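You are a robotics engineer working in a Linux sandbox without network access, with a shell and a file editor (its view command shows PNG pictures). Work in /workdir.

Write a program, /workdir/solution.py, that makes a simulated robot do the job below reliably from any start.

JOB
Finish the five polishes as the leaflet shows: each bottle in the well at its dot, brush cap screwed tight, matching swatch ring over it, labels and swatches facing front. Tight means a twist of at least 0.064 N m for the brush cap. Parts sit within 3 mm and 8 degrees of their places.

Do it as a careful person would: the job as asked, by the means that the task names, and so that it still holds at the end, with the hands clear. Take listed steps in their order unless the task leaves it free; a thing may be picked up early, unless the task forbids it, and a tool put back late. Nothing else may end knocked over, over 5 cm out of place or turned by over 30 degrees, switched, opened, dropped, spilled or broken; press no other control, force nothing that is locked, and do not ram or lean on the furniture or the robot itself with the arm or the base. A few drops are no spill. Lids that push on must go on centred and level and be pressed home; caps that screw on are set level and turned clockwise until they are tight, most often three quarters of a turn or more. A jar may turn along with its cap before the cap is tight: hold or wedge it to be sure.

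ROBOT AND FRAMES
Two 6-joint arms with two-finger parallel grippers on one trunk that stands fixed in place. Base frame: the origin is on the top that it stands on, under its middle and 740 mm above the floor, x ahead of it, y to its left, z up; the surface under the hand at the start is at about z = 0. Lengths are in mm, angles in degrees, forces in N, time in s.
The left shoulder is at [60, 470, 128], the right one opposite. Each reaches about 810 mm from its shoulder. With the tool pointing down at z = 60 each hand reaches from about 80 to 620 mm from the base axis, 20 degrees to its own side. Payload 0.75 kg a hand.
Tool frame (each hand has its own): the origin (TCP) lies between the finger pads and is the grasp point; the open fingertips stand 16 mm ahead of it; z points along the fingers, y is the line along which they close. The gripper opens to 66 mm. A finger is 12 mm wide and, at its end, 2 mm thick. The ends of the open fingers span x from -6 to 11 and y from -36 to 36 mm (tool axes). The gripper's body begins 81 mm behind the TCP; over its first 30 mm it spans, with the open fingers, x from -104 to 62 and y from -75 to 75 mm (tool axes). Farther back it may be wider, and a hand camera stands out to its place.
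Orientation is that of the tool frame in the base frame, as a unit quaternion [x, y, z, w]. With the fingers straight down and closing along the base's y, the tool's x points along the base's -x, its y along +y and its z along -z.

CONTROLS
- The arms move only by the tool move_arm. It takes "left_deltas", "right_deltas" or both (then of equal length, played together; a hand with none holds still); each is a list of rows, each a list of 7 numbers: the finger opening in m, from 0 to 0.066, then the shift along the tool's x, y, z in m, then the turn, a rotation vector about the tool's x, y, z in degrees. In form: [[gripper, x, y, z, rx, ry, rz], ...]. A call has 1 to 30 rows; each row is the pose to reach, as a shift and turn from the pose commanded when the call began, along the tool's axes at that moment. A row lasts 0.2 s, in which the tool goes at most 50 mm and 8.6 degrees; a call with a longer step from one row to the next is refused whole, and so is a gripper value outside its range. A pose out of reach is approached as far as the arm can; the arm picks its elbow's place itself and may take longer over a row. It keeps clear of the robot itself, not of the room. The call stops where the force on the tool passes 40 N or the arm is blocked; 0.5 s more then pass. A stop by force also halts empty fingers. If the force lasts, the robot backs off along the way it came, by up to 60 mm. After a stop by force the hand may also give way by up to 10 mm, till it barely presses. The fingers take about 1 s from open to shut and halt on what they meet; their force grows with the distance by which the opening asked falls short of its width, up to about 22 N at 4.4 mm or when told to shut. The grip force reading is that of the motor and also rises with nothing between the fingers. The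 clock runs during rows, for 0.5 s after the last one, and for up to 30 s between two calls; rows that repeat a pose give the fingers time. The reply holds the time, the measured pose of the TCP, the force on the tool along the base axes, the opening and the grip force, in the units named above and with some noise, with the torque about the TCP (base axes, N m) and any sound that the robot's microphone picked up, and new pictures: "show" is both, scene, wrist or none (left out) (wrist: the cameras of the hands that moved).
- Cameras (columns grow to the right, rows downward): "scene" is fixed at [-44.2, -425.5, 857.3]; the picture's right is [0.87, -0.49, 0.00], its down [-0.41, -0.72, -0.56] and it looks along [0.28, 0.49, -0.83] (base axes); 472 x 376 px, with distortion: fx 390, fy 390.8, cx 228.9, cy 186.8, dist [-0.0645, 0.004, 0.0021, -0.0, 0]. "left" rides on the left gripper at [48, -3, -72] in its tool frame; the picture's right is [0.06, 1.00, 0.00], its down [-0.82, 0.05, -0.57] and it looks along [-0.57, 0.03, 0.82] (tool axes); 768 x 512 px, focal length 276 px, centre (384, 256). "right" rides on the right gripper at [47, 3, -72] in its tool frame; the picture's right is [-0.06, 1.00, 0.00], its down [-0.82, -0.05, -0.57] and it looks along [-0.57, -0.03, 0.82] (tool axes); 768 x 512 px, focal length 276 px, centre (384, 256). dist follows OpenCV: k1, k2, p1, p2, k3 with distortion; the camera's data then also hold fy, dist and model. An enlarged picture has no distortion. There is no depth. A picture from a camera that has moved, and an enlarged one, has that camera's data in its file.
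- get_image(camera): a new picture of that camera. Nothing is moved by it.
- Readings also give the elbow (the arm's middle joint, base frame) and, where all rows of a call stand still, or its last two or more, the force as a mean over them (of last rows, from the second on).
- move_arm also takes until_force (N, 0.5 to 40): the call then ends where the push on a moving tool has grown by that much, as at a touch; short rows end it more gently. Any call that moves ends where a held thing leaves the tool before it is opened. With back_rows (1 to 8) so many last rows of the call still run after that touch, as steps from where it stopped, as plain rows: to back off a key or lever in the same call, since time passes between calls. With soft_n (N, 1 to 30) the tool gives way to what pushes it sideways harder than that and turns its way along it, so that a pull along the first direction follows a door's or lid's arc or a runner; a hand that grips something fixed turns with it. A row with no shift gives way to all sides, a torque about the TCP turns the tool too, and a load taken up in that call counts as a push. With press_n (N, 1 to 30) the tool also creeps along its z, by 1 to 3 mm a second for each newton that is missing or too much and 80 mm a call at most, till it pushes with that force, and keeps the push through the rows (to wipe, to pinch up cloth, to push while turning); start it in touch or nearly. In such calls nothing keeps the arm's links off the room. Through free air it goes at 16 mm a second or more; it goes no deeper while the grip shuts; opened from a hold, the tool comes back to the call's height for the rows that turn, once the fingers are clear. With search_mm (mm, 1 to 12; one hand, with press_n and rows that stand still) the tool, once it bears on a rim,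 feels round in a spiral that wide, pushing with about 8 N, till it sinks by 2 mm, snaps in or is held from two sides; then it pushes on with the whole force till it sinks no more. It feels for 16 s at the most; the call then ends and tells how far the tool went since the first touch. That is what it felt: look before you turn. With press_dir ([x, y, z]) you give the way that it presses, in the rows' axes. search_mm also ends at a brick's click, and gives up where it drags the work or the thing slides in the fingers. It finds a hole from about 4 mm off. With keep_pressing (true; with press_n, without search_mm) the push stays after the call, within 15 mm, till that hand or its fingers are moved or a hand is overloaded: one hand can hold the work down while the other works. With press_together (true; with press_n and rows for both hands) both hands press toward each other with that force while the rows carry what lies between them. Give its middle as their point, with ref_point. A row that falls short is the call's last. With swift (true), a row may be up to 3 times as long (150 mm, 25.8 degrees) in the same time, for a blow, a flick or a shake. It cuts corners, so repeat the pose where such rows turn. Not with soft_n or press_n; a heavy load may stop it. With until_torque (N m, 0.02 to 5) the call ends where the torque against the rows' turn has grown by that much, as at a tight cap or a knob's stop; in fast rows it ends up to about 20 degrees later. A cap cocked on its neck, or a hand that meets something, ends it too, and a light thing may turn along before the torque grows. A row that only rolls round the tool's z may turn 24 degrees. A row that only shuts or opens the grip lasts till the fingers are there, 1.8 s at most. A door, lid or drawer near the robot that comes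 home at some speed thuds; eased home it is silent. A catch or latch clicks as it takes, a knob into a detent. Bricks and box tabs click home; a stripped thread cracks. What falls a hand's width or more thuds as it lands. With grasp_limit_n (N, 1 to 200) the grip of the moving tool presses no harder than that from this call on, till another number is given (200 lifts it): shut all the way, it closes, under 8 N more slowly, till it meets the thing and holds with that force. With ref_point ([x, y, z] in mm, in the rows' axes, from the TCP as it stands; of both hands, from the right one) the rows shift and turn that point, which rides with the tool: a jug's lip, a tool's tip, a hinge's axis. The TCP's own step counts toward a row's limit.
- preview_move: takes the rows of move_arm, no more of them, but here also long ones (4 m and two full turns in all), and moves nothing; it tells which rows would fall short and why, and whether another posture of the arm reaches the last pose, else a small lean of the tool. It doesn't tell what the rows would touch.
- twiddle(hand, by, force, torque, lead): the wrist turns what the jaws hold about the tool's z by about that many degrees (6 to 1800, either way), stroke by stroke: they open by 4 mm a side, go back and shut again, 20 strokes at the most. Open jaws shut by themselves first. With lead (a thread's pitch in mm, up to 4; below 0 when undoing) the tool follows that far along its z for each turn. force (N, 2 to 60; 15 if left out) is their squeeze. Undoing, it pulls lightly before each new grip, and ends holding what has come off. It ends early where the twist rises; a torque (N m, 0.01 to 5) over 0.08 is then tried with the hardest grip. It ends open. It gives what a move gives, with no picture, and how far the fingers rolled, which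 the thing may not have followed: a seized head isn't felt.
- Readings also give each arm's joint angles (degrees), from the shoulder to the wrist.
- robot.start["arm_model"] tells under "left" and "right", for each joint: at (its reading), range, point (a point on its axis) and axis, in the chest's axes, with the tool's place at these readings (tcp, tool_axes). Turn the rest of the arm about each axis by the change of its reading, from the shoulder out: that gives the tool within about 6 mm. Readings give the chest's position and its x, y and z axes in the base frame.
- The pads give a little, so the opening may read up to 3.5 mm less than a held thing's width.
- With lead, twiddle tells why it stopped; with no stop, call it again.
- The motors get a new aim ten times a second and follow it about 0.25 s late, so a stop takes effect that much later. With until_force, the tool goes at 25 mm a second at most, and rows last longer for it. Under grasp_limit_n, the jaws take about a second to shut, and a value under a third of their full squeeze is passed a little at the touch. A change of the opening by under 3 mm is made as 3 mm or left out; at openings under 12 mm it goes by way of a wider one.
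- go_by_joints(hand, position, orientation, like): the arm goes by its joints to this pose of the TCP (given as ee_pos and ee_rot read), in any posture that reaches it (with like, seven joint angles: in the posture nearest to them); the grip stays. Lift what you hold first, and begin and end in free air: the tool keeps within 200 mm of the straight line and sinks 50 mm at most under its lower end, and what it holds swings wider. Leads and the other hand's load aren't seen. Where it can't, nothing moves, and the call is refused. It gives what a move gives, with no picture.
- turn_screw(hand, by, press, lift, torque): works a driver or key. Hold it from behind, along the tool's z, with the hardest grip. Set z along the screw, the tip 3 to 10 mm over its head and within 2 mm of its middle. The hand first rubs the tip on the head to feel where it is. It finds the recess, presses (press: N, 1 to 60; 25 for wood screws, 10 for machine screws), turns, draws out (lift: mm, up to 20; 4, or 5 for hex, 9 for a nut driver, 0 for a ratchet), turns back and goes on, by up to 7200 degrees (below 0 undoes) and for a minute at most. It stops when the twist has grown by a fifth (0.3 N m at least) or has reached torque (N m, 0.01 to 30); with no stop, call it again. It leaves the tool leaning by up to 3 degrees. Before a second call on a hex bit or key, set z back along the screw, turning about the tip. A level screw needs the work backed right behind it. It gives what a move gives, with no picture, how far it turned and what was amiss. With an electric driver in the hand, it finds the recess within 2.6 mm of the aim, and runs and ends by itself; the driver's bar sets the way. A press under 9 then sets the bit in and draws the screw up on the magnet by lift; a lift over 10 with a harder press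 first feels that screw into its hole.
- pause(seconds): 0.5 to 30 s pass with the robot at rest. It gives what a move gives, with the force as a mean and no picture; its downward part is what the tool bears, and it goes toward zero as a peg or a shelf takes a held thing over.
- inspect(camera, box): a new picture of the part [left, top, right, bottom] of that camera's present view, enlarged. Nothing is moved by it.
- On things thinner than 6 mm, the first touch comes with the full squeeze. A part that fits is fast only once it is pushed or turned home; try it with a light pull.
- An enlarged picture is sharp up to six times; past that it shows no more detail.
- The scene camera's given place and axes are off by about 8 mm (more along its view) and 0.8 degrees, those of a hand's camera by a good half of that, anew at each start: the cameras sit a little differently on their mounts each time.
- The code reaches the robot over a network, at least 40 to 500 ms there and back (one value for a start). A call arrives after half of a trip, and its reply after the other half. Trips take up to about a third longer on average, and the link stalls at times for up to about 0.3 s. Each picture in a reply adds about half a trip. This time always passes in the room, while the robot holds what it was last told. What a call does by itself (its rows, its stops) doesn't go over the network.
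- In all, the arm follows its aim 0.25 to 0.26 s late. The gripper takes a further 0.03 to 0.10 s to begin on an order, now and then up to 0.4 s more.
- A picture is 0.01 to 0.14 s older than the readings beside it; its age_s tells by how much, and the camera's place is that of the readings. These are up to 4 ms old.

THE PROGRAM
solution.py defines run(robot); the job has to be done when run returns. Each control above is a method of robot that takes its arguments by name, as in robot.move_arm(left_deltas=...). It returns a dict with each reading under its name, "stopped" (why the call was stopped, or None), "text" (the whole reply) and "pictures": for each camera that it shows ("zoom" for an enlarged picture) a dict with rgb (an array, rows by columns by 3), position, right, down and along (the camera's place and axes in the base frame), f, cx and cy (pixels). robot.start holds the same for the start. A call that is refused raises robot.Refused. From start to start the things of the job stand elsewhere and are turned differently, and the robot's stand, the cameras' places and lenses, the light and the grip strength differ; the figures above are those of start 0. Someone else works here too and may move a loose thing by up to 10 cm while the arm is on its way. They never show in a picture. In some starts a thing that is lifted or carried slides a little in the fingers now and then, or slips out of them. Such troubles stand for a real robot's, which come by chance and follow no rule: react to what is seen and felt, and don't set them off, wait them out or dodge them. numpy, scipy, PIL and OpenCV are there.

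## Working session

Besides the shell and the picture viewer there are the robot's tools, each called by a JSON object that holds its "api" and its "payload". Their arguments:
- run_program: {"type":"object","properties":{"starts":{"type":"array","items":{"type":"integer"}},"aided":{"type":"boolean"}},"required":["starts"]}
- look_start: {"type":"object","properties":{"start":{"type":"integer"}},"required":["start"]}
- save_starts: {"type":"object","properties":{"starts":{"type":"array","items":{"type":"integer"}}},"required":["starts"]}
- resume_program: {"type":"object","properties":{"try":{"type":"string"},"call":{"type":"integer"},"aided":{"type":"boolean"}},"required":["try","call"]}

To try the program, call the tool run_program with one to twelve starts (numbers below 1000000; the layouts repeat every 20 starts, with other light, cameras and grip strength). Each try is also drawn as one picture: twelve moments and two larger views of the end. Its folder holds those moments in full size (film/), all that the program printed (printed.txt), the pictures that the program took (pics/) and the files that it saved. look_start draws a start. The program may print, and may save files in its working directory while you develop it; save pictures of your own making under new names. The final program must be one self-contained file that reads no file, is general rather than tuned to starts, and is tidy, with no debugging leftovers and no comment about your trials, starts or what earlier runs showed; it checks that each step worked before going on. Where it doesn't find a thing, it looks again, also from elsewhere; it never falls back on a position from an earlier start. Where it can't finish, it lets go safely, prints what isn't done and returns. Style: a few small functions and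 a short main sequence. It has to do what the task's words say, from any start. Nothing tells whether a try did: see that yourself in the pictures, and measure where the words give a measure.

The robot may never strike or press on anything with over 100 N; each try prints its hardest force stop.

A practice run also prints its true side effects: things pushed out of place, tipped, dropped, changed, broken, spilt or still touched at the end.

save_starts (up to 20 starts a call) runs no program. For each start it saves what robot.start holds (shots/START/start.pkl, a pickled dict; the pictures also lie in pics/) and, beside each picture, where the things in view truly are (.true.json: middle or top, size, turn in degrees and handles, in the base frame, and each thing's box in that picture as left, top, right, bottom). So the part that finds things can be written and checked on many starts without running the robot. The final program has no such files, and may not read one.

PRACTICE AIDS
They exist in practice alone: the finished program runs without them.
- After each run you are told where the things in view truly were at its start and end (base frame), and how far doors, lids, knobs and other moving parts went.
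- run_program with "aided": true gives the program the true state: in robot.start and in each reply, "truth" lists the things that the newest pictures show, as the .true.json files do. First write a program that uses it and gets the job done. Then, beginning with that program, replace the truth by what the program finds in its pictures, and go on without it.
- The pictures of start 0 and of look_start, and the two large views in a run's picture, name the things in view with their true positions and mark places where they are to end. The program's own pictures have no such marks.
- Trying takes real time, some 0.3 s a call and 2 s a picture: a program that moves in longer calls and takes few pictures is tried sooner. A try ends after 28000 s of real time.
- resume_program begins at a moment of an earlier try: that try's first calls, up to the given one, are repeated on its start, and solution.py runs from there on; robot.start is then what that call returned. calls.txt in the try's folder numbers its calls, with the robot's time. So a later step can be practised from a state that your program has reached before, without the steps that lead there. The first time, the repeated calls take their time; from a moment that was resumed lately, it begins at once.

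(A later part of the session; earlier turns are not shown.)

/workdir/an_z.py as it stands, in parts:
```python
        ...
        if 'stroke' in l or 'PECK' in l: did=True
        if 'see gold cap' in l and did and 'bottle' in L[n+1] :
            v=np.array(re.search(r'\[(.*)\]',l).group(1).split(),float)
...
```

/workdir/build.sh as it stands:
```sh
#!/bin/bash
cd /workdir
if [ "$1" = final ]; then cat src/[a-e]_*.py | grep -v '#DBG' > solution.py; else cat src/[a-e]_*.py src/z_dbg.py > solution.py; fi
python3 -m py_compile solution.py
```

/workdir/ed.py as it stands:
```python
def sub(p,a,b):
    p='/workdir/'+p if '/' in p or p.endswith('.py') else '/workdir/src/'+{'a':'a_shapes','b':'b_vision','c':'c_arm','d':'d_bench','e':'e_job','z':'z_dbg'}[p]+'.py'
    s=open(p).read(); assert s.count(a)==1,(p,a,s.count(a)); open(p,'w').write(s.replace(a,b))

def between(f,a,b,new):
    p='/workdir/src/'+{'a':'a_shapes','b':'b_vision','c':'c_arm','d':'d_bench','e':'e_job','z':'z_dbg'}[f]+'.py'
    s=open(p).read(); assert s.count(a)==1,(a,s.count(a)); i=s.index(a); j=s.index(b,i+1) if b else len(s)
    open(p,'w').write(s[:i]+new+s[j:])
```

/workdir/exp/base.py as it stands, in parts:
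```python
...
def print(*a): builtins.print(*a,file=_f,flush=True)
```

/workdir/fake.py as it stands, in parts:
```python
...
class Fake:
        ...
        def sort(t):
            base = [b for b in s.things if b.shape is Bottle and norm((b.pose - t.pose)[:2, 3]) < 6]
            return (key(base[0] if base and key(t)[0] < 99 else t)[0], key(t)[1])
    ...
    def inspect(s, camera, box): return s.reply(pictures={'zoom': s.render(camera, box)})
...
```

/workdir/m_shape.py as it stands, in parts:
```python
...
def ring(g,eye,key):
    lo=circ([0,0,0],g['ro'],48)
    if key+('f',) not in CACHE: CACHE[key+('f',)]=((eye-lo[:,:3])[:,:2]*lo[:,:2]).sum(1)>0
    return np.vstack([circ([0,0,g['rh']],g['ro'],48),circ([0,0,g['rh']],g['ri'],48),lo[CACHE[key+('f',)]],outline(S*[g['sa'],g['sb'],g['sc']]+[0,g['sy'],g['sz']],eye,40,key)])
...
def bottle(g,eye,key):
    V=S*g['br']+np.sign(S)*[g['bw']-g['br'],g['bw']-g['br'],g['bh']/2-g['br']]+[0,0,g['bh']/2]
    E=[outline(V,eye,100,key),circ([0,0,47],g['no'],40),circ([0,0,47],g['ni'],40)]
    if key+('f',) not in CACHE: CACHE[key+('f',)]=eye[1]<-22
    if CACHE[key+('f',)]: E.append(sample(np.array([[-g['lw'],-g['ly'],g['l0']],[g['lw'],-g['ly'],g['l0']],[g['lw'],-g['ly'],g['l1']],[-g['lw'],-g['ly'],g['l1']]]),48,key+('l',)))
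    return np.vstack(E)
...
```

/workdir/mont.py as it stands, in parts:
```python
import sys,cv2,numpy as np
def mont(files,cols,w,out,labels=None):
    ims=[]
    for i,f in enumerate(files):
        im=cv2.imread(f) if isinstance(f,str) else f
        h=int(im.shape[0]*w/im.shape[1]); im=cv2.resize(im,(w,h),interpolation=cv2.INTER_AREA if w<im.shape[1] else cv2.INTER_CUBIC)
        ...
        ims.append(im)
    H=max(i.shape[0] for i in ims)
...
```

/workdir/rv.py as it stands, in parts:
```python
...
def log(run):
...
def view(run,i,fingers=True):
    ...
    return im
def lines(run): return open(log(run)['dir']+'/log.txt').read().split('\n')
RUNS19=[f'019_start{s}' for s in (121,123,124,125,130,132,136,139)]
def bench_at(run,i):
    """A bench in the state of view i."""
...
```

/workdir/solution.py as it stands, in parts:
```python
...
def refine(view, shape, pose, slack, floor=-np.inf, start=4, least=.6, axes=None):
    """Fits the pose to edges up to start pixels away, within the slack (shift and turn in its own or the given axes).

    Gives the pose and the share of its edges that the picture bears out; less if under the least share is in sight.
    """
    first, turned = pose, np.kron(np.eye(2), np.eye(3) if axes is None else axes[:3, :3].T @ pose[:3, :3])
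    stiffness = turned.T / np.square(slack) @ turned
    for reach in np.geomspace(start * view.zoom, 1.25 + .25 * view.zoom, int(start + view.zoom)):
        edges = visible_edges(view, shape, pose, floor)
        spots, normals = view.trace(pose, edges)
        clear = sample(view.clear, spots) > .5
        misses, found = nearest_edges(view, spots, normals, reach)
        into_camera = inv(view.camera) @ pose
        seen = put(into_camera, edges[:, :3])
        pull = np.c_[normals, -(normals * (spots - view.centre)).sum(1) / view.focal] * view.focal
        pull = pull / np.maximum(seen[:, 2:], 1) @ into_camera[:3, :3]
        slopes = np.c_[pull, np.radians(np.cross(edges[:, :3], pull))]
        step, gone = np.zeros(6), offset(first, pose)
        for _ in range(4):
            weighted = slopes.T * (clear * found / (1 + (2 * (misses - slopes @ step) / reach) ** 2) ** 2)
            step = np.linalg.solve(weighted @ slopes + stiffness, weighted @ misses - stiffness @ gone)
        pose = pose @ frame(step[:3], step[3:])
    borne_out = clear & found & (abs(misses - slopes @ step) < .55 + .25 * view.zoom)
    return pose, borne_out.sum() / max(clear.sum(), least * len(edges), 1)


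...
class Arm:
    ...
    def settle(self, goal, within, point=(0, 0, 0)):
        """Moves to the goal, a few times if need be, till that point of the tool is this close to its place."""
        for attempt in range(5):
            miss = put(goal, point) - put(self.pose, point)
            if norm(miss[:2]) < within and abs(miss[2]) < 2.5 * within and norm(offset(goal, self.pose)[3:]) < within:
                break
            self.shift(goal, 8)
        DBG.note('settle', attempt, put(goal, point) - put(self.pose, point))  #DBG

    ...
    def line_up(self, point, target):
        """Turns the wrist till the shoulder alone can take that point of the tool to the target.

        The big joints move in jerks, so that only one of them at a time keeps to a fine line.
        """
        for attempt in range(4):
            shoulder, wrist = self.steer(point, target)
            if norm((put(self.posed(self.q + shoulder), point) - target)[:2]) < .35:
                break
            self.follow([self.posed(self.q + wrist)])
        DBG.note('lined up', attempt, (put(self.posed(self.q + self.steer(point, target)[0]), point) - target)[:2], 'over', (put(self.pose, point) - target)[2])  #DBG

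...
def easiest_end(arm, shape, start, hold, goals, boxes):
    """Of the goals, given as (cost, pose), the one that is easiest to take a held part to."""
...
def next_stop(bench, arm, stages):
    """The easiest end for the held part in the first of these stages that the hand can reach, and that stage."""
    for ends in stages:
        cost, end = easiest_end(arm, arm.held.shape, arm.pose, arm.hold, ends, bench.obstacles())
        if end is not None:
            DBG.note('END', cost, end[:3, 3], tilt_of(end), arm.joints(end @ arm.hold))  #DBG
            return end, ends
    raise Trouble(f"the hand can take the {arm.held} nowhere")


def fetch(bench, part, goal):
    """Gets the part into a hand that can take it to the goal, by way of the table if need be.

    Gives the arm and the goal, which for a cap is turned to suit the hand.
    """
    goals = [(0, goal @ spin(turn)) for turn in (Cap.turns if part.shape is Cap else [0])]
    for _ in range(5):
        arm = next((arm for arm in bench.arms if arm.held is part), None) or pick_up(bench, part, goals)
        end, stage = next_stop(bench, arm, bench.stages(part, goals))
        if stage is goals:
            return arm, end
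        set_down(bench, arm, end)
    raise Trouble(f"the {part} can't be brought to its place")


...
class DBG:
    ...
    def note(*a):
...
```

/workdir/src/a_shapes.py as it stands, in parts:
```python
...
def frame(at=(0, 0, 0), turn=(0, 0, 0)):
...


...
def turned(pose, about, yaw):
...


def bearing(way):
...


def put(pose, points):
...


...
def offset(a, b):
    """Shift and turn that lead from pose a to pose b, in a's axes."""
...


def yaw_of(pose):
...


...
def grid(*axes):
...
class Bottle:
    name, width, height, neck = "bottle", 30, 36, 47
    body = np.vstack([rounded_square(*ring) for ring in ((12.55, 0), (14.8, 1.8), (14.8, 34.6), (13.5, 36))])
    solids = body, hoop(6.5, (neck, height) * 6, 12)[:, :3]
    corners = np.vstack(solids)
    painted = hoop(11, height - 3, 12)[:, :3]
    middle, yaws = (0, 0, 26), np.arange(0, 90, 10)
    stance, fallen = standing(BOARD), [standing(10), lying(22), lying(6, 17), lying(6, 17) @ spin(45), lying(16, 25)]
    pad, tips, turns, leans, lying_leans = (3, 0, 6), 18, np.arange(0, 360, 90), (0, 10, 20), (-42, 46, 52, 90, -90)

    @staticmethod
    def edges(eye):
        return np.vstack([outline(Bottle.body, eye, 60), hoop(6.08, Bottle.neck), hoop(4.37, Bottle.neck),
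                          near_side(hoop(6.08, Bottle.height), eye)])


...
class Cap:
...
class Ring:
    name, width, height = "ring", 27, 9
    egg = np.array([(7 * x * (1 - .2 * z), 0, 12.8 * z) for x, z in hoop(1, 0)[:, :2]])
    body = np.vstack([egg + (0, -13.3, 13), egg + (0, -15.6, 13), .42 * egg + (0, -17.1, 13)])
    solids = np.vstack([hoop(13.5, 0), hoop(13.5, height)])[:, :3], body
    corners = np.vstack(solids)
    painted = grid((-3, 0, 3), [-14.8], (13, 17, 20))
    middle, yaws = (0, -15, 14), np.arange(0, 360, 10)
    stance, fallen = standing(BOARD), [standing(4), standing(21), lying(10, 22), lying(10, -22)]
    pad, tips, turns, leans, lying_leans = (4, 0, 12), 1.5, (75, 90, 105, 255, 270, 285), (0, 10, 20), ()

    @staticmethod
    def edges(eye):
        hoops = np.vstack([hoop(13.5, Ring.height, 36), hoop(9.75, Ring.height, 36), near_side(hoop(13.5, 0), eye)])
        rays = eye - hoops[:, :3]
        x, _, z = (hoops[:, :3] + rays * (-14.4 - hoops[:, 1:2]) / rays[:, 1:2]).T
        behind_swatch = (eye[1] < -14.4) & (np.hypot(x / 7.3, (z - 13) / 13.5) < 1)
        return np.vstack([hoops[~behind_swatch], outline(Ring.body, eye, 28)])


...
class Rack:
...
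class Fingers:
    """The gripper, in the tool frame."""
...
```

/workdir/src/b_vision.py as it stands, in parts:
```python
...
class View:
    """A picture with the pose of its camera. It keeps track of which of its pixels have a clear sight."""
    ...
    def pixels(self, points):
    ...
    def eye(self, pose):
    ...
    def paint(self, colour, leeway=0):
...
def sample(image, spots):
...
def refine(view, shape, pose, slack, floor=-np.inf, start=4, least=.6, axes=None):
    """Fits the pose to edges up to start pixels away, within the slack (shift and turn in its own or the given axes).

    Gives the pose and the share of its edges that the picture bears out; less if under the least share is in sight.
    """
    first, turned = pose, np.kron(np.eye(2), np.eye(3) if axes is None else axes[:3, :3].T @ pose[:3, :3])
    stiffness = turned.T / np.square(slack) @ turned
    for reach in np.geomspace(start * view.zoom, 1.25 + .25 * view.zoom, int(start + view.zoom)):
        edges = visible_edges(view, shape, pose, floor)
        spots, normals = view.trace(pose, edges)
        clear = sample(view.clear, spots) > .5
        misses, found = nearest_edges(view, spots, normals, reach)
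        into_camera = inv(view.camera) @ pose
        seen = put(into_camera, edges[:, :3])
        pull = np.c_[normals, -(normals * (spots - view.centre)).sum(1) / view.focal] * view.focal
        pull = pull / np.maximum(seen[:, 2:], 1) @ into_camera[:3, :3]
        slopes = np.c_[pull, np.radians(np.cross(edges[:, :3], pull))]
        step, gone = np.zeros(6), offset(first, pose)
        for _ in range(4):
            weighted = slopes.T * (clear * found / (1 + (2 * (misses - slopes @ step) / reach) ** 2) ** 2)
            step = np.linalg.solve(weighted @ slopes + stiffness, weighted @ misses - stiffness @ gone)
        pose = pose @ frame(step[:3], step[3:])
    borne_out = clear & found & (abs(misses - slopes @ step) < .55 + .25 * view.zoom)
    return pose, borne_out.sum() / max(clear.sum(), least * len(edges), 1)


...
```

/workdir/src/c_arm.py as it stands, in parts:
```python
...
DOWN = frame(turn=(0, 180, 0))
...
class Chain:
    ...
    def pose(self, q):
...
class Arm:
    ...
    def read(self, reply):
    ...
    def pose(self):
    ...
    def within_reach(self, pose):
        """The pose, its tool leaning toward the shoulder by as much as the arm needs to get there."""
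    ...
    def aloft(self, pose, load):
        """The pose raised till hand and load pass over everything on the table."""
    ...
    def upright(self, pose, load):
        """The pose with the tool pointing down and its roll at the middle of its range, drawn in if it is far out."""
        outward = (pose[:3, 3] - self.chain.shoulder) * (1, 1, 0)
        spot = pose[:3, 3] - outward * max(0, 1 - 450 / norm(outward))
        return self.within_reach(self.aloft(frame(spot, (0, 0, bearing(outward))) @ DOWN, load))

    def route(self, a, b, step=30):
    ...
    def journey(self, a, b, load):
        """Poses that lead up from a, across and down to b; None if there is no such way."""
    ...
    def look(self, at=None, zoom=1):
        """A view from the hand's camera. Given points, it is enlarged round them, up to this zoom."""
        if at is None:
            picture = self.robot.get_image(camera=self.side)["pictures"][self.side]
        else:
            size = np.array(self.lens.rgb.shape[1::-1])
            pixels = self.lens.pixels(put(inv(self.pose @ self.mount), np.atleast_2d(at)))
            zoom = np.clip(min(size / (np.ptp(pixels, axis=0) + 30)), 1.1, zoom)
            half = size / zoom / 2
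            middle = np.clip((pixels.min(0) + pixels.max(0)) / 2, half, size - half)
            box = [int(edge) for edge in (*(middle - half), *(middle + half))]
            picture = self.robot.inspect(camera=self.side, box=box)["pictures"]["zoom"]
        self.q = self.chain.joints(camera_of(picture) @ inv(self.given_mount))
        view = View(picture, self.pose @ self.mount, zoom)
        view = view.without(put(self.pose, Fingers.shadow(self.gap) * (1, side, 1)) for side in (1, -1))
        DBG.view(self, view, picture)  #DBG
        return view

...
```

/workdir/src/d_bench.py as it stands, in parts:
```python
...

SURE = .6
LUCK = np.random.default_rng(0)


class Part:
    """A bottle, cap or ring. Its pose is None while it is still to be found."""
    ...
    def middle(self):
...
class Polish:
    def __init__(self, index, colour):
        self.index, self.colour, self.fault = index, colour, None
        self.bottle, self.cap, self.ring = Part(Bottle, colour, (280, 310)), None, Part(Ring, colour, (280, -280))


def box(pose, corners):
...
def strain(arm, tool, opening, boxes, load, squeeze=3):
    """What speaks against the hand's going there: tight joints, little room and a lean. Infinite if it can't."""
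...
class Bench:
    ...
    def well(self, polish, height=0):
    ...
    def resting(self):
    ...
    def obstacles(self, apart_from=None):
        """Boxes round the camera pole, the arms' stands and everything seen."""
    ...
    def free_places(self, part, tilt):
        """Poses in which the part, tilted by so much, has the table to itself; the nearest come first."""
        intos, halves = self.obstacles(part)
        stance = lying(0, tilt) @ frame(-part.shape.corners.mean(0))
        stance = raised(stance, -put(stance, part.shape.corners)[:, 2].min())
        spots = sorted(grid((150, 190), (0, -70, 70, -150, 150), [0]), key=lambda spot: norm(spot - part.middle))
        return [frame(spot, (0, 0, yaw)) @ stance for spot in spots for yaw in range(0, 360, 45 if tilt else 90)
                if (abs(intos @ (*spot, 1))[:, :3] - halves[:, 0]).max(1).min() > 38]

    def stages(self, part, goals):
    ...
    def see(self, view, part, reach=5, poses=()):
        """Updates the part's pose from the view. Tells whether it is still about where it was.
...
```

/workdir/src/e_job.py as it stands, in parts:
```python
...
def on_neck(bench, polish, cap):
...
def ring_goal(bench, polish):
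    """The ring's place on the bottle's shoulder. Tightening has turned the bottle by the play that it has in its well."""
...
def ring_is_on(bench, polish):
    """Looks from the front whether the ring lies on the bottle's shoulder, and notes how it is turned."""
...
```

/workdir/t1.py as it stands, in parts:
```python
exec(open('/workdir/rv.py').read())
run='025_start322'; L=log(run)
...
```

View /tmp/a.png

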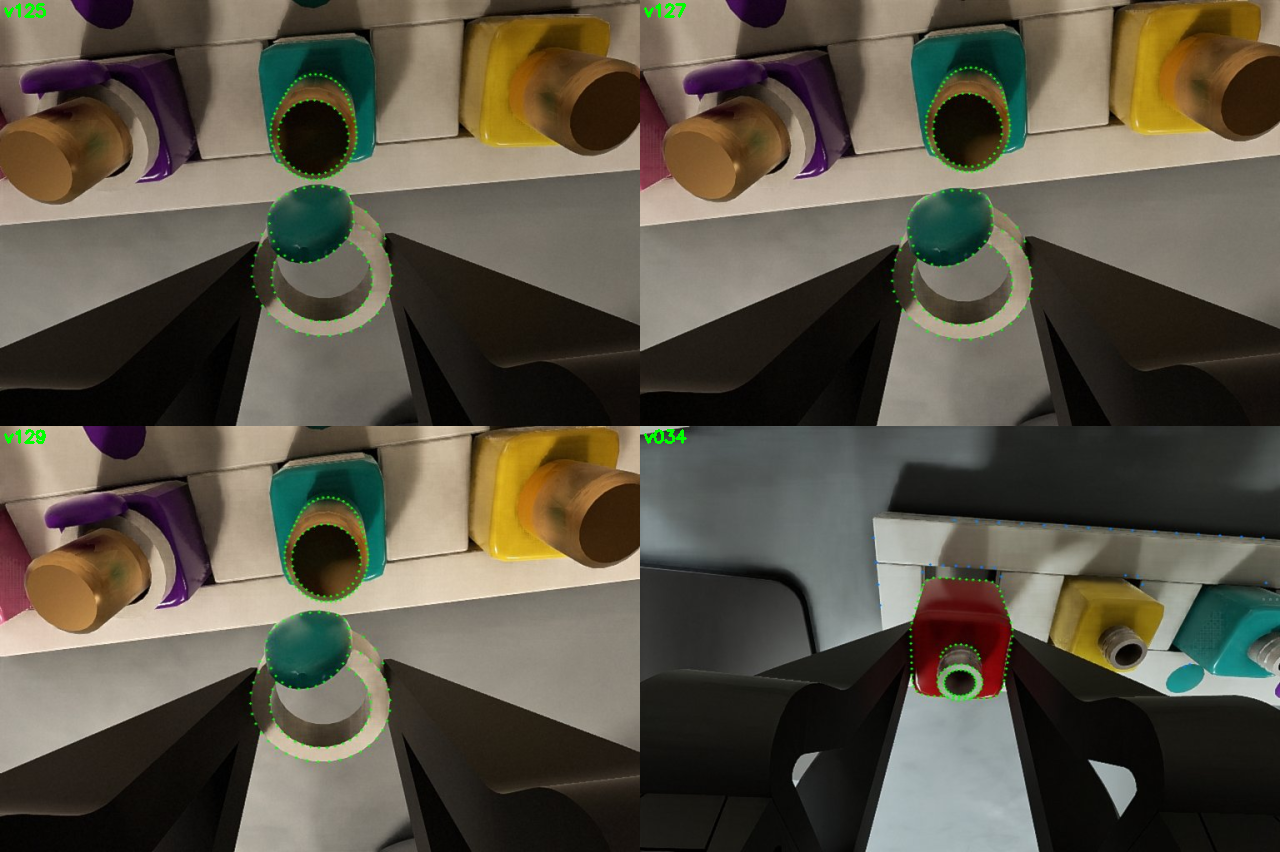

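```bash
cd /workdir && cat rv.py && cat > /tmp/s8.py <<'E'
exec(open('/workdir/rv.py').read())
import glob,re
for i in (125,127,129):
    V,v=view('033_start444',i); b,arm=bench_at('033_start444',i)
    cap=min(b.caps,key=lambda c:norm(c.middle[:2]-(220,20)))
    print(sample(V.hsv,V.pixels(put(cap.pose,Cap.painted))).round(2).T)
import subprocess
vals=[]
for d in sorted(glob.glob('/workdir/runs/03[3]_start*')+glob.glob('/workdir/runs/02[89]_start*')):
    L=open(d+'/log.txt').read().split('\n'); ring=False
    for a,l in zip(L,L[1:]):
        if 'in hand' in a and 'ring' in a and 'see gold cap' in l: vals.append((float(l.split()[6]),d[-12:],l.split()[2]))
vals.sort(); print(len(vals),vals[:15])
E
python3 /tmp/s8.py
```

```text
"""Replay of logged views with the present sources."""
import pickle, glob, sys, time, os, re
for f in ('a_shapes','b_vision','c_arm','d_bench','e_job'): exec(open(f'/workdir/src/{f}.py').read())
np.set_printoptions(precision=2,suppress=True,linewidth=170)
from mont import mont
class _D:
    def __getattr__(s,n): return lambda *a,**k:None
DBG=_D()
_logs={}
def log(run):
    d=glob.glob(f'/workdir/runs/{run}')[0]
    if d not in _logs:
        L=pickle.load(open(d+'/log.pkl','rb')); L['dir']=d; L['pics']=sorted(p for p in glob.glob(d+'/pics/*.png') if not os.path.basename(p).startswith('000'))
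        L['pics'].sort(key=lambda p:int(os.path.basename(p).split('_')[0])); _logs[d]=L
    return _logs[d]
def view(run,i,fingers=True):
    L=log(run); v=L['views'][i]; rgb=cv2.imread(L['pics'][i] if len(L['pics'])>=len(L['views']) else L['dir']+'/v%03d.jpg'%i)[...,::-1].copy()
    V=View({'rgb':rgb,**v['lens']},v['camera'],v['zoom'])
    if fingers: V=V.without(put(v['tool'],Fingers.shadow(v['gap'])*(1,s,1)) for s in (1,-1))
    return V,v
def draw(V,items,crop=None):
    im=(V.rgb*(.7+.3*V.clear[...,None]))[...,::-1].astype('u1').copy(); k=1
    if crop is not None:
        c=V.pixels(crop[0]); k=512/(2*crop[1]*V.scale(crop[0])); im=cv2.warpAffine(im,np.array([[k,0,256-k*c[0]],[0,k,256-k*c[1]]]),(512,512),flags=cv2.INTER_CUBIC)
    for n,(shape,pose) in enumerate(items):
        uv=V.trace(pose,shape.edges(V.eye(pose)))[0]
        if crop is not None: uv=(uv-c)*k+256
        for u in uv[(abs(uv)<2000).all(1)]: cv2.circle(im,tuple(int(a*8) for a in u),9,[(0,255,0),(255,160,0),(255,0,255)][n%3],-1,cv2.LINE_AA,3)
    return im
def lines(run): return open(log(run)['dir']+'/log.txt').read().split('\n')
RUNS19=[f'019_start{s}' for s in (121,123,124,125,130,132,136,139)]
def bench_at(run,i):
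    """A bench in the state of view i."""
    import pickle as pk
    L=log(run); v=L['views'][i]
    class R: start=pk.load(open('/workdir/shots/%d/start.pkl'%(int(run.split('start')[1])%20),'rb')); Refused=Exception
    b=Bench(R); b.rack=v['rack']
    for p,pose in zip(b.parts,v['parts']): p.pose=None if pose is None else pose.copy(); p.front_known=True
    arm=b.left if v['side']=='left' else b.right
    arm.q=arm.joints(v['tool']); arm.gap=v['gap']; arm.hold=v['hold']; arm.held=None if v['held'] is None else b.parts[v['held']]
    return b,arm
[[31.31 19.21 25.61 37.65 43.11 44.67 21.84 22.83 26.07 36.76 39.41 41.38]
 [ 0.67  0.96  0.87  0.82  0.84  0.79  0.93  0.79  0.83  0.92  0.78  0.81]
 [ 0.46  0.06  0.06  0.05  0.06  0.05  0.05  0.05  0.05  0.07  0.09  0.06]]
[[31.02 22.69 26.04 30.   31.81 36.19 22.73 28.05 35.79 45.42 54.   42.08]
 [ 0.67  0.91  0.78  0.84  0.75  0.77  0.87  0.91  0.85  0.81  0.79  0.81]
 [ 0.47  0.06  0.06  0.06  0.06  0.19  0.06  0.05  0.05  0.06  0.06  0.07]]
[[31.59 29.99 34.15 35.34 35.07 33.63 24.56 29.27 44.16 46.94 48.32 35.9 ]
 [ 0.64  0.65  0.8   0.84  0.83  0.68  0.93  0.84  0.75  0.74  0.77  0.79]
 [ 0.59  0.37  0.07  0.07  0.1   0.31  0.09  0.07  0.08  0.08  0.08  0.13]]
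185 [(0.07, '033_start444', 'v125'), (0.17, '033_start444', 'v127'), (0.46, '033_start436', 'v143'), (0.55, '033_start432', 'v134'), (0.56, '033_start444', 'v129'), (0.61, '033_start438', 'v142'), (0.68, '033_start436', 'v138'), (0.69, '028_start373', 'v124'), (0.75, '028_start376', 'v110'), (0.81, '029_start403', 'v181'), (0.82, '033_start436', 'v133'), (0.83, '033_start437', 'v143'), (0.84, '028_start376', 'v105'), (0.84, '033_start428', 'v116'), (0.85, '028_start368', 'v126')]
```

```bash
cd /workdir && cat > /tmp/s9.py <<'E'
exec(open('/workdir/rv.py').read())
import glob,re
rows=[]
for d in sorted(glob.glob('/workdir/runs/03[3]_start*')+glob.glob('/workdir/runs/02[89]_start*')):
    L=open(d+'/log.txt').read().split('\n'); step=''
    for a,l,n in zip(L,L[1:],L[2:]):
        if '=====' in l: step=' '.join(l.split()[4:])
        if 'see gold cap' in l and 'RIM' not in n: rows.append((float(l.split()[6]),d[-12:],l.split()[2],step,n[10:60]))
rows.sort(); print(len(rows))
for r in rows[:40]: print(r)
E
python3 /tmp/s9.py
```

```text
611
(0.07, '033_start444', 'v125', 'hang_ring teal', 'v126 TROUBLE the rack is not as it was')
(0.17, '033_start444', 'v127', 'hang_ring teal', 'v128 TROUBLE the rack is not as it was')
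(0.27, '028_start372', 'v93', 'seat_cap pink', 'v95 stray gold cap 4 0.82 (array([200., -13.,   8.')
(0.32, '029_start399', 'v51', 'seat_cap red', 'v51 see gold cap 0.92 [-8.74 -5.46  3.25  0.84  0.')
(0.46, '033_start436', 'v143', 'hang_ring teal', 'v143 settle 0 [-0.09  0.46  0.82]')
(0.5, '029_start402', 'v120', 'screw_cap yellow', 'v120 settle 3 [0.15 1.29 0.63]')
(0.5, '033_start437', 'v95', 'seat_cap pink', 'v95 settle 1 [-1.18  0.14  0.61]')
(0.55, '033_start432', 'v134', 'hang_ring teal', 'v134 settle 2 [ 0.16 -0.48 -0.19]')
(0.56, '033_start444', 'v129', 'hang_ring teal', 'v129 settle 0 [-0.03 -0.04 -0.01]')
(0.58, '029_start402', 'v77', 'seat_cap yellow', 'v77 settle 1 [-0.46  0.37 -0.05]')
(0.6, '029_start403', 'v120', 'seat_cap pink', 'v120 settle 2 [0.9  0.33 0.87]')
(0.61, '033_start438', 'v142', 'hang_ring pink', 'v142 settle 3 [-0.07 -0.32 -1.03]')
(0.63, '033_start442', 'v80', 'seat_cap pink', 'v80 settle 1 [-0.47  0.8   0.2 ]')
(0.63, '033_start444', 'v74', 'seat_cap red', 'v74 settle 1 [-0.36 -0.06  0.57]')
(0.65, '028_start372', 'v99', 'seat_cap pink', 'v99 settle 4 [-0.3   0.64 -3.12]')
(0.67, '028_start368', 'v96', 'seat_cap pink', 'v96 PLAN gold cap 24 18.39 right lean 65.00 [65.39')
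(0.67, '029_start402', 'v74', 'seat_cap yellow', 'v74 TROUBLE the cap has not slipped over the neck')
(0.68, '029_start407', 'v374', 'hang_ring teal', ' v374 settle 2 [-0.39 -0.62 -0.37]')
(0.68, '033_start436', 'v138', 'hang_ring purple', 'v138 settle 0 [-0.3   0.05  0.83]')
(0.69, '028_start373', 'v124', 'hang_ring yellow', 'v124 settle 0 [ 0.06  0.02 -2.  ]')
(0.69, '029_start398', 'v98', 'seat_cap pink', 'v98 settle 2 [0.61 0.66 0.38]')
(0.7, '028_start377', 'v59', 'seat_cap pink', 'v59 settle 1 [-0.42  0.98  0.19]')
(0.71, '029_start403', 'v124', 'seat_cap pink', 'v124 PLAN gold cap 24 18.81 right lean 65.00 [ 82.')
(0.72, '029_start402', 'v91', 'seat_cap pink', 'v91 settle 1 [0.98 1.11 2.49]')
(0.72, '033_start436', 'v112', 'screw_cap red', 'v112 settle 1 [-0.23 -0.4   0.41]')
(0.72, '033_start442', 'v90', 'screw_cap pink', 'v90 settle 1 [-0.08 -0.83  0.07]')
(0.73, '029_start427', 'v144', 'hang_ring teal', 'v144 settle 1 [0.28 1.28 0.22]')
(0.74, '033_start432', 'v94', 'seat_cap pink', 'v94 PLAN gold cap 24 18.92 right lean 65.00 [ 82.6')
(0.75, '028_start376', 'v110', 'hang_ring teal', 'v110 settle 4 [-0.17 -0.71 -1.19]')
(0.76, '028_start381', 'v87', 'seat_cap pink', 'v87 PLAN gold cap 24 19.61 left lean 65.00 [-64.26')
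(0.76, '029_start402', 'v96', 'seat_cap pink', 'v96 settle 1 [0.97 0.77 1.6 ]')
(0.76, '029_start406', 'v76', 'screw_cap teal', 'v76 settle 3 [ 1.11 -0.52 -0.3 ]')
(0.76, '033_start436', 'v116', 'screw_cap yellow', 'v116 settle 1 [-0.82 -1.11  0.42]')
(0.76, '033_start444', 'v79', 'seat_cap red', 'v79 settle 2 [-0.17  1.41  1.07]')
(0.77, '028_start372', 'v138', 'hang_ring yellow', 'v138 settle 1 [-0.47 -0.13 -0.37]')
(0.77, '028_start387', 'v74', 'seat_cap red', 'v74 settle 1 [ 0.98 -0.07 -1.83]')
(0.77, '029_start405', 'v75', 'screw_cap pink', 'v75 settle 1 [ 0.56  0.33 -1.18]')
(0.77, '029_start405', 'v91', 'screw_cap red', 'v91 settle 1 [-0.56  1.36 -1.04]')
(0.77, '033_start432', 'v138', 'hang_ring teal', 'v138 settle 1 [-1.36  0.   -1.  ]')
(0.78, '029_start406', 'v68', 'screw_cap red', 'v68 settle 1 [-1.05 -0.3   0.65]')
```

```bash
cd /workdir && python3 - <<'E'
from ed import sub
sub('b', "(value > .08)).astype", "(value > .08 - leeway / 500)).astype")
sub('b', "    def paint(self, colour, leeway=0):\n", "    def paint(self, colour, leeway=0):\n        \"\"\"Where the picture shows this colour. Leeway admits other hues and darker shades.\"\"\"\n")
sub('d', "A cap's colour counts for less under a swatch, which it mirrors.", "A cap's colour counts for less under a swatch, for it mirrors the swatch and the hand.")
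E
cat > /tmp/s10.py <<'E'
exec(open('/workdir/rv.py').read())
import glob,re
rows=[]
for d in sorted(glob.glob('/workdir/runs/03[3]_start*')+glob.glob('/workdir/runs/02[89]_start*')):
    L=open(d+'/log.txt').read().split('\n'); step=''
    for a,l in zip(L,L[1:]):
        if '=====' in l: step=l.split()[5]
        if 'in hand' in a and 'ring' in a and 'see gold cap' in l and float(l.split()[6])<.86:
            run=d.split('/')[-1]; i=int(l.split()[2][1:])
            try: V,v=view(run,i); b,arm=bench_at(run,i)
            except Exception as e: print(run,i,e); continue
            po=b.polishes[Rack.colours.index(step)]
            cap=min([c for c in b.caps if c.pose is not None],key=lambda c:norm((c.middle-b.well(po)[:3,3])[:2]))
            class N:
                def __getattr__(s,n): return (lambda *a: print('   new',a[2:])) if n=='note' else (lambda *a:None)
            DBG=N(); print(run,l[5:]); b.see(V,cap)
E
python3 /tmp/s10.py
```

```text
028_start368 c651 v126 see gold cap 0.85 [ 0.35 -0.79 -1.27 -1.35 -0.59 -0.57]
   new (np.float64(0.8522727272727273), array([ 0.35, -0.79, -1.27, -1.35, -0.59, -0.57]))
028_start371 c656 v112 see gold cap 0.85 [-0.35  1.3  -0.71  2.85  0.17 -0.34]
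   new (np.float64(0.75), array([-0.25, -0.53, -0.72, -0.16,  0.05, -1.3 ]))
028_start373 c670 v124 see gold cap 0.69 [ 0.96  0.8   0.21  0.69 -0.47 -1.42]
   new (np.float64(1.0), array([ 0.96,  0.8 ,  0.21,  0.69, -0.47, -1.42]))
028_start376 c620 v105 see gold cap 0.84 [ 0.31  1.09 -1.7  -0.77  0.62  0.26]
   new (np.float64(0.6590909090909091), array([ 0.33,  1.11, -1.82, -0.79,  0.6 ,  0.73]))
028_start376 c647 v110 see gold cap 0.75 [ 0.94  0.77 -1.85  0.8  -1.31  0.96]
   new (np.float64(0.8409090909090909), array([ 0.94,  0.75, -1.81,  0.77, -1.31,  0.56]))Traceback (most recent call last):
  File "/tmp/s10.py", line 7, in <module>
    if '=====' in l: step=l.split()[5]
                          ~~~~~~~~~^^^
IndexError: list index out of range
```

```bash
cd /workdir && grep -n "leeway" src/b_vision.py && cat > /tmp/s10.py <<'E'
exec(open('/workdir/rv.py').read())
import glob,re
newpaint=View.paint
def oldpaint(self,colour,leeway=0): return newpaint(self,colour,leeway)*(self.hsv[...,2]>.08)
for d in sorted(glob.glob('/workdir/runs/03[3]_start*')+glob.glob('/workdir/runs/02[89]_start*')):
    L=open(d+'/log.txt').read().split('\n'); step=''
    for a,l in zip(L,L[1:]):
        if '===== ' in l and len(l.split())>5: step=l.split()[5]
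        if 'in hand' in a and 'ring' in a and 'see gold cap' in l and float(l.split()[6])<.86:
            run=d.split('/')[-1]; i=int(l.split()[2][1:]); out=[]
            for View.paint in (oldpaint,newpaint):
                V,v=view(run,i); b,arm=bench_at(run,i)
                po=b.polishes[Rack.colours.index(step)]
                cap=min([c for c in b.caps if c.pose is not None],key=lambda c:norm((c.middle-b.well(po)[:3,3])[:2]))
                class N:
                    def __getattr__(s,n): return (lambda *a: out.append('%.2f %s'%(a[2],a[3][:5]))) if n=='note' else (lambda *a:None)
                DBG=N(); b.see(V,cap)
            print(run,i,l.split()[6],*out)
E
python3 /tmp/s10.py
```

```text
54:    def paint(self, colour, leeway=0):
60:        near = abs((hue - aim + 180) % 360 - 180) < tolerance + leeway
61:        return (near & (saturation > least) & (value > .08 - leeway / 500)).astype("f4")
028_start368 126 0.85 0.85 [ 0.35 -0.79 -1.27 -1.35 -0.59] 0.85 [ 0.35 -0.79 -1.27 -1.35 -0.59]
028_start371 112 0.85 0.75 [-0.25 -0.53 -0.72 -0.16  0.05] 0.75 [-0.25 -0.53 -0.72 -0.16  0.05]
028_start373 124 0.69 0.69 [ 0.96  0.8   0.21  0.69 -0.47] 1.00 [ 0.96  0.8   0.21  0.69 -0.47]
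028_start376 105 0.84 0.66 [ 0.33  1.11 -1.82 -0.79  0.6 ] 0.66 [ 0.33  1.11 -1.82 -0.79  0.6 ]
028_start376 110 0.75 0.79 [ 0.94  0.75 -1.81  0.77 -1.31] 0.84 [ 0.94  0.75 -1.81  0.77 -1.31]
029_start403 181 0.81 0.81 [-0.95 -2.15 -2.28 -1.66  0.27] 0.81 [-0.95 -2.15 -2.28 -1.66  0.27]
033_start428 116 0.84 0.84 [ 0.44 -0.87 -1.39 -1.46 -0.31] 0.94 [ 0.44 -0.87 -1.39 -1.46 -0.31]
033_start432 134 0.55 0.51 [-0.63  0.11 -0.02  0.13  0.09] 0.51 [-0.63  0.11 -0.02  0.13  0.09]
033_start436 133 0.82 0.72 [ 1.95 -1.01  0.68 -0.02  0.78] 0.72 [ 1.95 -1.01  0.68 -0.02  0.78]
033_start436 138 0.68 0.76 [ 1.46  0.95 -0.74  0.81 -1.01] 0.91 [ 1.46  0.95 -0.74  0.81 -1.01]
033_start436 143 0.46 0.51 [ 0.03  1.26 -1.23 -0.83 -0.18] 0.85 [ 0.03  1.26 -1.23 -0.83 -0.18]
033_start437 143 0.83 0.73 [ 0.09  0.01 -0.47  0.25  0.17] 0.73 [ 0.09  0.01 -0.47  0.25  0.17]
033_start438 142 0.61 0.58 [ 1.41 -1.42 -1.38  0.53 -0.42] 0.98 [ 1.41 -1.42 -1.38  0.53 -0.42]
033_start442 111 0.85 0.59 [-2.    2.19  2.21 -2.27 -0.52] 0.59 [-2.    2.19  2.21 -2.27 -0.52]
033_start444 125 0.07 0.07 [ 1.16  1.06  0.1   0.29 -0.92] 0.95 [ 1.16  1.06  0.1   0.29 -0.92]
033_start444 127 0.17 0.17 [0.8  0.84 0.12 0.71 0.29] 0.89 [0.8  0.84 0.12 0.71 0.29]
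033_start444 129 0.56 0.56 [ 1.57  1.06  0.39  0.76 -0.44] 0.85 [ 1.57  1.06  0.39  0.76 -0.44]
```

```bash
cd /workdir && python3 - <<'E'
from ed import sub
sub('c', "        for attempt in range(5):\n            miss", "        for _ in range(5):\n            miss")
sub('c', "DBG.note('settle', attempt,", "DBG.note('settle', _,")
sub('c', "        for attempt in range(4):\n            shoulder", "        for _ in range(4):\n            shoulder")
sub('c', "DBG.note('lined up', attempt,", "DBG.note('lined up', _,")
sub('e', "        cost, end = easiest_end(arm, arm.held.shape", "        _, end = easiest_end(arm, arm.held.shape")
sub('e', "DBG.note('END', cost,", "DBG.note('END', _,")
E
cat > lint.py <<'E'
import ast,sys,re,collections
src=open('/workdir/solution.py').read(); tree=ast.parse(src)
for f in ast.walk(tree):
    if isinstance(f,ast.FunctionDef):
        st={n.id for n in ast.walk(f) if isinstance(n,ast.Name) and isinstance(n.ctx,ast.Store)}|{a.arg for a in f.args.args}
        ld={n.id for n in ast.walk(f) if isinstance(n,ast.Name) and isinstance(n.ctx,ast.Load)}
        un=st-ld-{'_','self','eye'}
        if un: print('unused in',f.name,un)
        n=f.end_lineno-f.lineno+1
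        if n>22: print('long',f.name,n)
words=collections.Counter(re.findall(r'[A-Za-z_]\w*',src))
top={n.name for n in tree.body if isinstance(n,(ast.FunctionDef,ast.ClassDef))}
for f in ast.walk(tree):
    if isinstance(f,(ast.FunctionDef,ast.ClassDef)) and words[f.name]<2: print('never used',f.name)
    if isinstance(f,ast.Attribute) and isinstance(f.ctx,ast.Store) and words[f.attr]<2: print('attr',f.attr)
    if isinstance(f,ast.Name) and isinstance(f.ctx,ast.Store) and words[f.id]<2: print('name',f.id)
    if isinstance(f,ast.FunctionDef):
        sh=({n.id for n in ast.walk(f) if isinstance(n,ast.Name) and isinstance(n.ctx,ast.Store)}|{a.arg for a in f.args.args})&top
        if sh: print('shadows',f.name,sh)
for i,l in enumerate(src.split('\n')):
    if len(l)>120: print('line',i+1,len(l))
print('DBG' in src, len(src.split('\n')))
E
./build.sh final && python3 lint.py
```

```text
long refine 24
long peck 32
long screw_cap 23
shadows refine {'turned'}
never used run
shadows upright {'spot'}
shadows look {'box'}
never used __str__
shadows free_places {'spot'}
line 186 124
line 304 121
line 617 122
line 997 124
line 1048 122
line 1155 121
line 1267 125
line 1503 126
line 1580 125
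line 1659 122
line 1671 122
line 1705 123
line 1739 121
False 1776
```

```bash
cd /workdir && awk 'length>120{print NR": "$0}' solution.py; cat ed.py; cat /tmp/st.py; grep -h "stroke\|then" runs/033_start436/log.txt | head -30
```

```text
186:     pad, tips, turns, leans, lying_leans = (3, 0, 6), 9, np.arange(0, 360, 15), (15, 25, 35, 45, 55), (55, 65, 90, -90, 115)
304:         fingers = [np.c_[-.8 - .32 * back + x * (9.9 + .52 * back), side * (gap / 2 + y * (1.4 + .42 * back)), 16 - back]
617:         lean = np.arctan2(np.hypot(x, y), z) - np.arctan2(self.fore * np.sin(bend), self.upper + self.fore * np.cos(bend))
997:         boxes += [box(part.pose, solid) for part in self.resting() if part is not apart_from for solid in part.shape.solids]
1048:             if strain(arm, tool, Fingers.open, self.obstacles(), arm.load) < 25 and arm.journey(arm.pose, tool, arm.load):
1155:         """Enters those of the missing parts that the view shows as they rest as a rule, and the labels that it shows."""
1267:         if not any(bench.see(view, part, reach, [turned(part.pose, expected, yaw) for yaw in (-7, 7)]) for reach in (8, 25)):
1503:     last = frame((*np.clip(offset(well, bottle.pose)[:2], -8, 8), 0), (0, 0, np.clip(yaw_of(inv(well) @ bottle.pose), -5, 5)))
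1580:     return min(free, key=lambda cap: (cap in bench.resting() and not on_neck(bench, polish, cap), cap.lies, -cap.pose[1, 3]))
1659:     """The ring's place on the bottle's shoulder. Tightening has turned the bottle by the play that it has in its well."""
1671:     white = sample(view.paint("white"), view.pixels(put(pose, grid((-11.2, 11.2), (-4, -2, 0, 2), [Ring.height])))).mean()
1705:     may_be_on = ring.pose is None or ring in bench.resting() and norm(offset(ring_goal(bench, polish), ring.pose)[:2]) < 20
1739:     """Does the step for each polish that is in order so far. One that it fails with is put off till after the others."""
def sub(p,a,b):
    p='/workdir/'+p if '/' in p or p.endswith('.py') else '/workdir/src/'+{'a':'a_shapes','b':'b_vision','c':'c_arm','d':'d_bench','e':'e_job','z':'z_dbg'}[p]+'.py'
    s=open(p).read(); assert s.count(a)==1,(p,a,s.count(a)); open(p,'w').write(s.replace(a,b))

def between(f,a,b,new):
    p='/workdir/src/'+{'a':'a_shapes','b':'b_vision','c':'c_arm','d':'d_bench','e':'e_job','z':'z_dbg'}[f]+'.py'
    s=open(p).read(); assert s.count(a)==1,(a,s.count(a)); i=s.index(a); j=s.index(b,i+1) if b else len(s)
    open(p,'w').write(s[:i]+new+s[j:])
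import glob,re,numpy as np,sys,collections
C=collections.Counter()
for d in sorted(glob.glob('/workdir/runs/0%s_start*'%sys.argv[1])):
    L=open(d+'/log.txt').read().split('\n'); seq=[]; out=[]
    for i,l in enumerate(L):
        w=l.split()
        if ' stroke ' in l:
            w2=L[i+1].split(); n=int(w2[1][1:])-int(w[1][1:])
            seq.append('-' if w[4]=='False' else ('T%d'%n if w2[4]=='True' else 'f'))
            if w2[4]=='True': out.append('%s:%.0f:%s'%(''.join(seq),float(w[6]),w2[5])); C[''.join(seq)]+=1; seq=[]
    print(d[-12:],*out)
print(C)
 755 c519 v112 stroke False 0.02 130.12 17.10 [-0.5   0.5   0.41]
 755 c519 v112   then False 0.02 130.12 17.10 [-0.5   0.5   0.41]
 773 c524 v112 stroke False 0.02 130.00 16.80 [-0.7   0.7  -0.19]
 773 c524 v112   then False 0.02 130.00 16.80 [-0.7   0.7  -0.19]
 790 c533 v112 stroke True -0.02 29.36 16.80 [-0.51 -0.4   0.29]
 791 c534 v112   then True 0.11 37.19 17.10 [-0.61 -0.3   0.29]
 828 c556 v116 stroke False -0.02 130.03 17.10 [-0.1   1.49  0.31]
 828 c556 v116   then False -0.02 130.03 17.10 [-0.1   1.49  0.31]
 846 c563 v116 stroke False 0.01 129.99 16.80 [0.   0.49 0.4 ]
 846 c563 v116   then False 0.01 129.99 16.80 [0.   0.49 0.4 ]
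 863 c570 v116 stroke True 0.02 15.16 16.50 [ 0.41  0.49 -0.  ]
 864 c571 v116   then True 0.19 22.65 16.50 [ 0.2   0.89 -0.3 ]
 903 c594 v120 stroke False 0.04 129.46 17.10 [-0.3   0.6   0.11]
 903 c594 v120   then False 0.04 129.46 17.10 [-0.3   0.6   0.11]
 923 c602 v120 stroke False 0.00 129.80 17.10 [-1.2   0.99 -0.08]
 923 c602 v120   then False 0.00 129.80 17.10 [-1.2   0.99 -0.08]
 941 c611 v120 stroke True -0.02 9.77 16.80 [-1.11 -0.41  0.  ]
 942 c612 v120   then True 0.20 17.39 16.80 [-1.11  0.09  0.  ]
 975 c631 v124 stroke False 0.09 129.40 17.10 [-0.8   1.4   0.01]
 975 c631 v124   then False 0.09 129.40 17.10 [-0.8   1.4   0.01]
 996 c640 v124 stroke False 0.05 130.21 17.10 [-0.5   0.79 -0.09]
 996 c640 v124   then False 0.05 130.21 17.10 [-0.5   0.79 -0.09]
1015 c649 v124 stroke True -0.03 12.58 17.10 [0.2  1.1  0.01]
1016 c650 v124   then True 0.13 20.75 17.10 [ 0.1   0.7  -0.29]
1065 c675 v128 stroke False 0.04 129.18 16.80 [-1.18 -1.52  0.7 ]
1065 c675 v128   then False 0.04 129.18 16.80 [-1.18 -1.52  0.7 ]
1084 c682 v128 stroke False -0.01 129.50 16.80 [-0.19  0.1  -0.09]
1084 c682 v128   then False -0.01 129.50 16.80 [-0.19  0.1  -0.09]
1102 c690 v128 stroke True -0.07 24.88 16.80 [-1.79 -1.62  0.49]
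1103 c691 v128   then True 0.14 32.42 16.50 [-1.69 -1.83  0.4 ]
```

```bash
cd /workdir && python3 - <<'E'
from ed import sub, between
sub('a', """    pad, tips, turns, leans, lying_leans = (3, 0, 6), 9, np.arange(0, 360, 15), (15, 25, 35, 45, 55), (55, 65, 90, -90, 115)
""", """    pad, tips, turns = (3, 0, 6), 9, np.arange(0, 360, 15)
    leans, lying_leans = (15, 25, 35, 45, 55), (55, 65, 90, -90, 115)
""")
sub('a', """    pad, tips, turns, leans, lying_leans = (3, 0, 6), 18, np.arange(0, 360, 90), (0, 10, 20), (-42, 46, 52, 90, -90)
""", """    pad, tips, turns = (3, 0, 6), 18, np.arange(0, 360, 90)
    leans, lying_leans = (0, 10, 20), (-42, 46, 52, 90, -90)
""")
sub('a', """    pad, tips, turns, leans, lying_leans = (4, 0, 12), 1.5, (75, 90, 105, 255, 270, 285), (0, 10, 20), ()
""", """    pad, tips, turns = (4, 0, 12), 1.5, (75, 90, 105, 255, 270, 285)
    leans, lying_leans = (0, 10, 20), ()
""")
sub('a', """        fingers = [np.c_[-.8 - .32 * back + x * (9.9 + .52 * back), side * (gap / 2 + y * (1.4 + .42 * back)), 16 - back]
                   for x in (0, .5, 1) for y in (0, 1) for side in (1, -1)]
""", """        width, thickness = 9.9 + .52 * back, 1.4 + .42 * back
        fingers = [np.c_[x * width - .8 - .32 * back, side * (gap / 2 + y * thickness), Fingers.tip - back]
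                   for x in (0, .5, 1) for y in (0, 1) for side in (1, -1)]
""")
sub('b', """    first, turned = pose, np.kron(np.eye(2), np.eye(3) if axes is None else axes[:3, :3].T @ pose[:3, :3])
    stiffness = turned.T / np.square(slack) @ turned
""", """    first, into_axes = pose, np.kron(np.eye(2), np.eye(3) if axes is None else axes[:3, :3].T @ pose[:3, :3])
    stiffness = into_axes.T / np.square(slack) @ into_axes
""")
sub('c', """        lean = np.arctan2(np.hypot(x, y), z) - np.arctan2(self.fore * np.sin(bend), self.upper + self.fore * np.cos(bend))
""", """        lean = np.arctan2(np.hypot(x, y), z) - np.arctan2(np.sin(bend), self.upper / self.fore + np.cos(bend))
""")
sub('c', """        spot = pose[:3, 3] - outward * max(0, 1 - 450 / norm(outward))
        return self.within_reach(self.aloft(frame(spot, (0, 0, bearing(outward))) @ DOWN, load))
""", """        place = pose[:3, 3] - outward * max(0, 1 - 450 / norm(outward))
        return self.within_reach(self.aloft(frame(place, (0, 0, bearing(outward))) @ DOWN, load))
""")
sub('c', """            box = [int(edge) for edge in (*(middle - half), *(middle + half))]
            picture = self.robot.inspect(camera=self.side, box=box)["pictures"]["zoom"]
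""", """            window = [int(edge) for edge in (*(middle - half), *(middle + half))]
            picture = self.robot.inspect(camera=self.side, box=window)["pictures"]["zoom"]
""")
sub('d', """        boxes += [box(part.pose, solid) for part in self.resting() if part is not apart_from for solid in part.shape.solids]
""", """        parts = [part for part in self.resting() if part is not apart_from]
        boxes += [box(part.pose, solid) for part in parts for solid in part.shape.solids]
""")
sub('d', """        spots = sorted(grid((150, 190), (0, -70, 70, -150, 150), [0]), key=lambda spot: norm(spot - part.middle))
        return [frame(spot, (0, 0, yaw)) @ stance for spot in spots for yaw in range(0, 360, 45 if tilt else 90)
                if (abs(intos @ (*spot, 1))[:, :3] - halves[:, 0]).max(1).min() > 38]
""", """        points = sorted(grid((150, 190), (0, -70, 70, -150, 150), [0]), key=lambda point: norm(point - part.middle))
        return [frame(point, (0, 0, yaw)) @ stance for point in points for yaw in range(0, 360, 45 if tilt else 90)
                if (abs(intos @ (*point, 1))[:, :3] - halves[:, 0]).max(1).min() > 38]
""")
sub('d', """            if strain(arm, tool, Fingers.open, self.obstacles(), arm.load) < 25 and arm.journey(arm.pose, tool, arm.load):
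""", """            easy = strain(arm, tool, Fingers.open, self.obstacles(), arm.load) < 25
            if easy and arm.journey(arm.pose, tool, arm.load):
""")
sub('d', '''"""Enters those of the missing parts that the view shows as they rest as a rule, and the labels that it shows."""''',
         '''"""Enters the missing parts that the view shows in their usual stance, and the labels that it shows."""''')
sub('d', """SURE = .6
LUCK = np.random.default_rng(0)
""", """SURE = .6  # The least fit of a thing that is newly found.
LEFT_SIDE, RIGHT_SIDE = (280, 310), (280, -280)  # Where a search of the table begins.
LUCK = np.random.default_rng(0)
""")
sub('d', "Part(Bottle, colour, (280, 310)), None, Part(Ring, colour, (280, -280))", "Part(Bottle, colour, LEFT_SIDE), None, Part(Ring, colour, RIGHT_SIDE)")
sub('e', """        if not any(bench.see(view, part, reach, [turned(part.pose, expected, yaw) for yaw in (-7, 7)]) for reach in (8, 25)):
""", """        askew = [turned(part.pose, expected, yaw) for yaw in (-7, 7)]
        if not any(bench.see(view, part, reach, askew) for reach in (8, 25)):
""")
sub('e', """    last = frame((*np.clip(offset(well, bottle.pose)[:2], -8, 8), 0), (0, 0, np.clip(yaw_of(inv(well) @ bottle.pose), -5, 5)))
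    bottle.pose = well @ last
""", """    last = inv(well) @ bottle.pose
    bottle.pose = well @ frame((*np.clip(last[:2, 3], -8, 8), 0), (0, 0, np.clip(yaw_of(last), -5, 5)))
""")
sub('e', """    return min(free, key=lambda cap: (cap in bench.resting() and not on_neck(bench, polish, cap), cap.lies, -cap.pose[1, 3]))
""", """    begun = [cap for cap in free if cap not in bench.resting() or on_neck(bench, polish, cap)]
    return min(begun or free, key=lambda cap: (cap.lies, -cap.pose[1, 3]))
""")
sub('e', '''"""The ring's place on the bottle's shoulder. Tightening has turned the bottle by the play that it has in its well."""''',
         '''"""The ring's place on the bottle's shoulder. Tightening has turned the bottle by its play in the well."""''')
sub('e', """    white = sample(view.paint("white"), view.pixels(put(pose, grid((-11.2, 11.2), (-4, -2, 0, 2), [Ring.height])))).mean()
""", """    white = sample(view.paint("white"), view.pixels(put(pose, Ring.white))).mean()
""")
sub('a', """    painted = grid((-3, 0, 3), [-14.8], (13, 17, 20))
""", """    painted, white = grid((-3, 0, 3), [-14.8], (13, 17, 20)), grid((-11.2, 11.2), (-4, -2, 0, 2), [height])
""")
sub('e', """    may_be_on = ring.pose is None or ring in bench.resting() and norm(offset(ring_goal(bench, polish), ring.pose)[:2]) < 20
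    if not (may_be_on and ring_is_on(bench, polish)):
""", """    at_well = ring in bench.resting() and norm(offset(ring_goal(bench, polish), ring.pose)[:2]) < 20
    if not ((at_well or ring.pose is None) and ring_is_on(bench, polish)):
""")
sub('e', '''"""Does the step for each polish that is in order so far. One that it fails with is put off till after the others."""''',
         '''"""Does the step for each polish that is in order so far. Where it fails, it is put off till after the others."""''')
E
./build.sh final && python3 lint.py
```

```text
long refine 24
long peck 32
long screw_cap 23
never used run
never used __str__
False 1785
```

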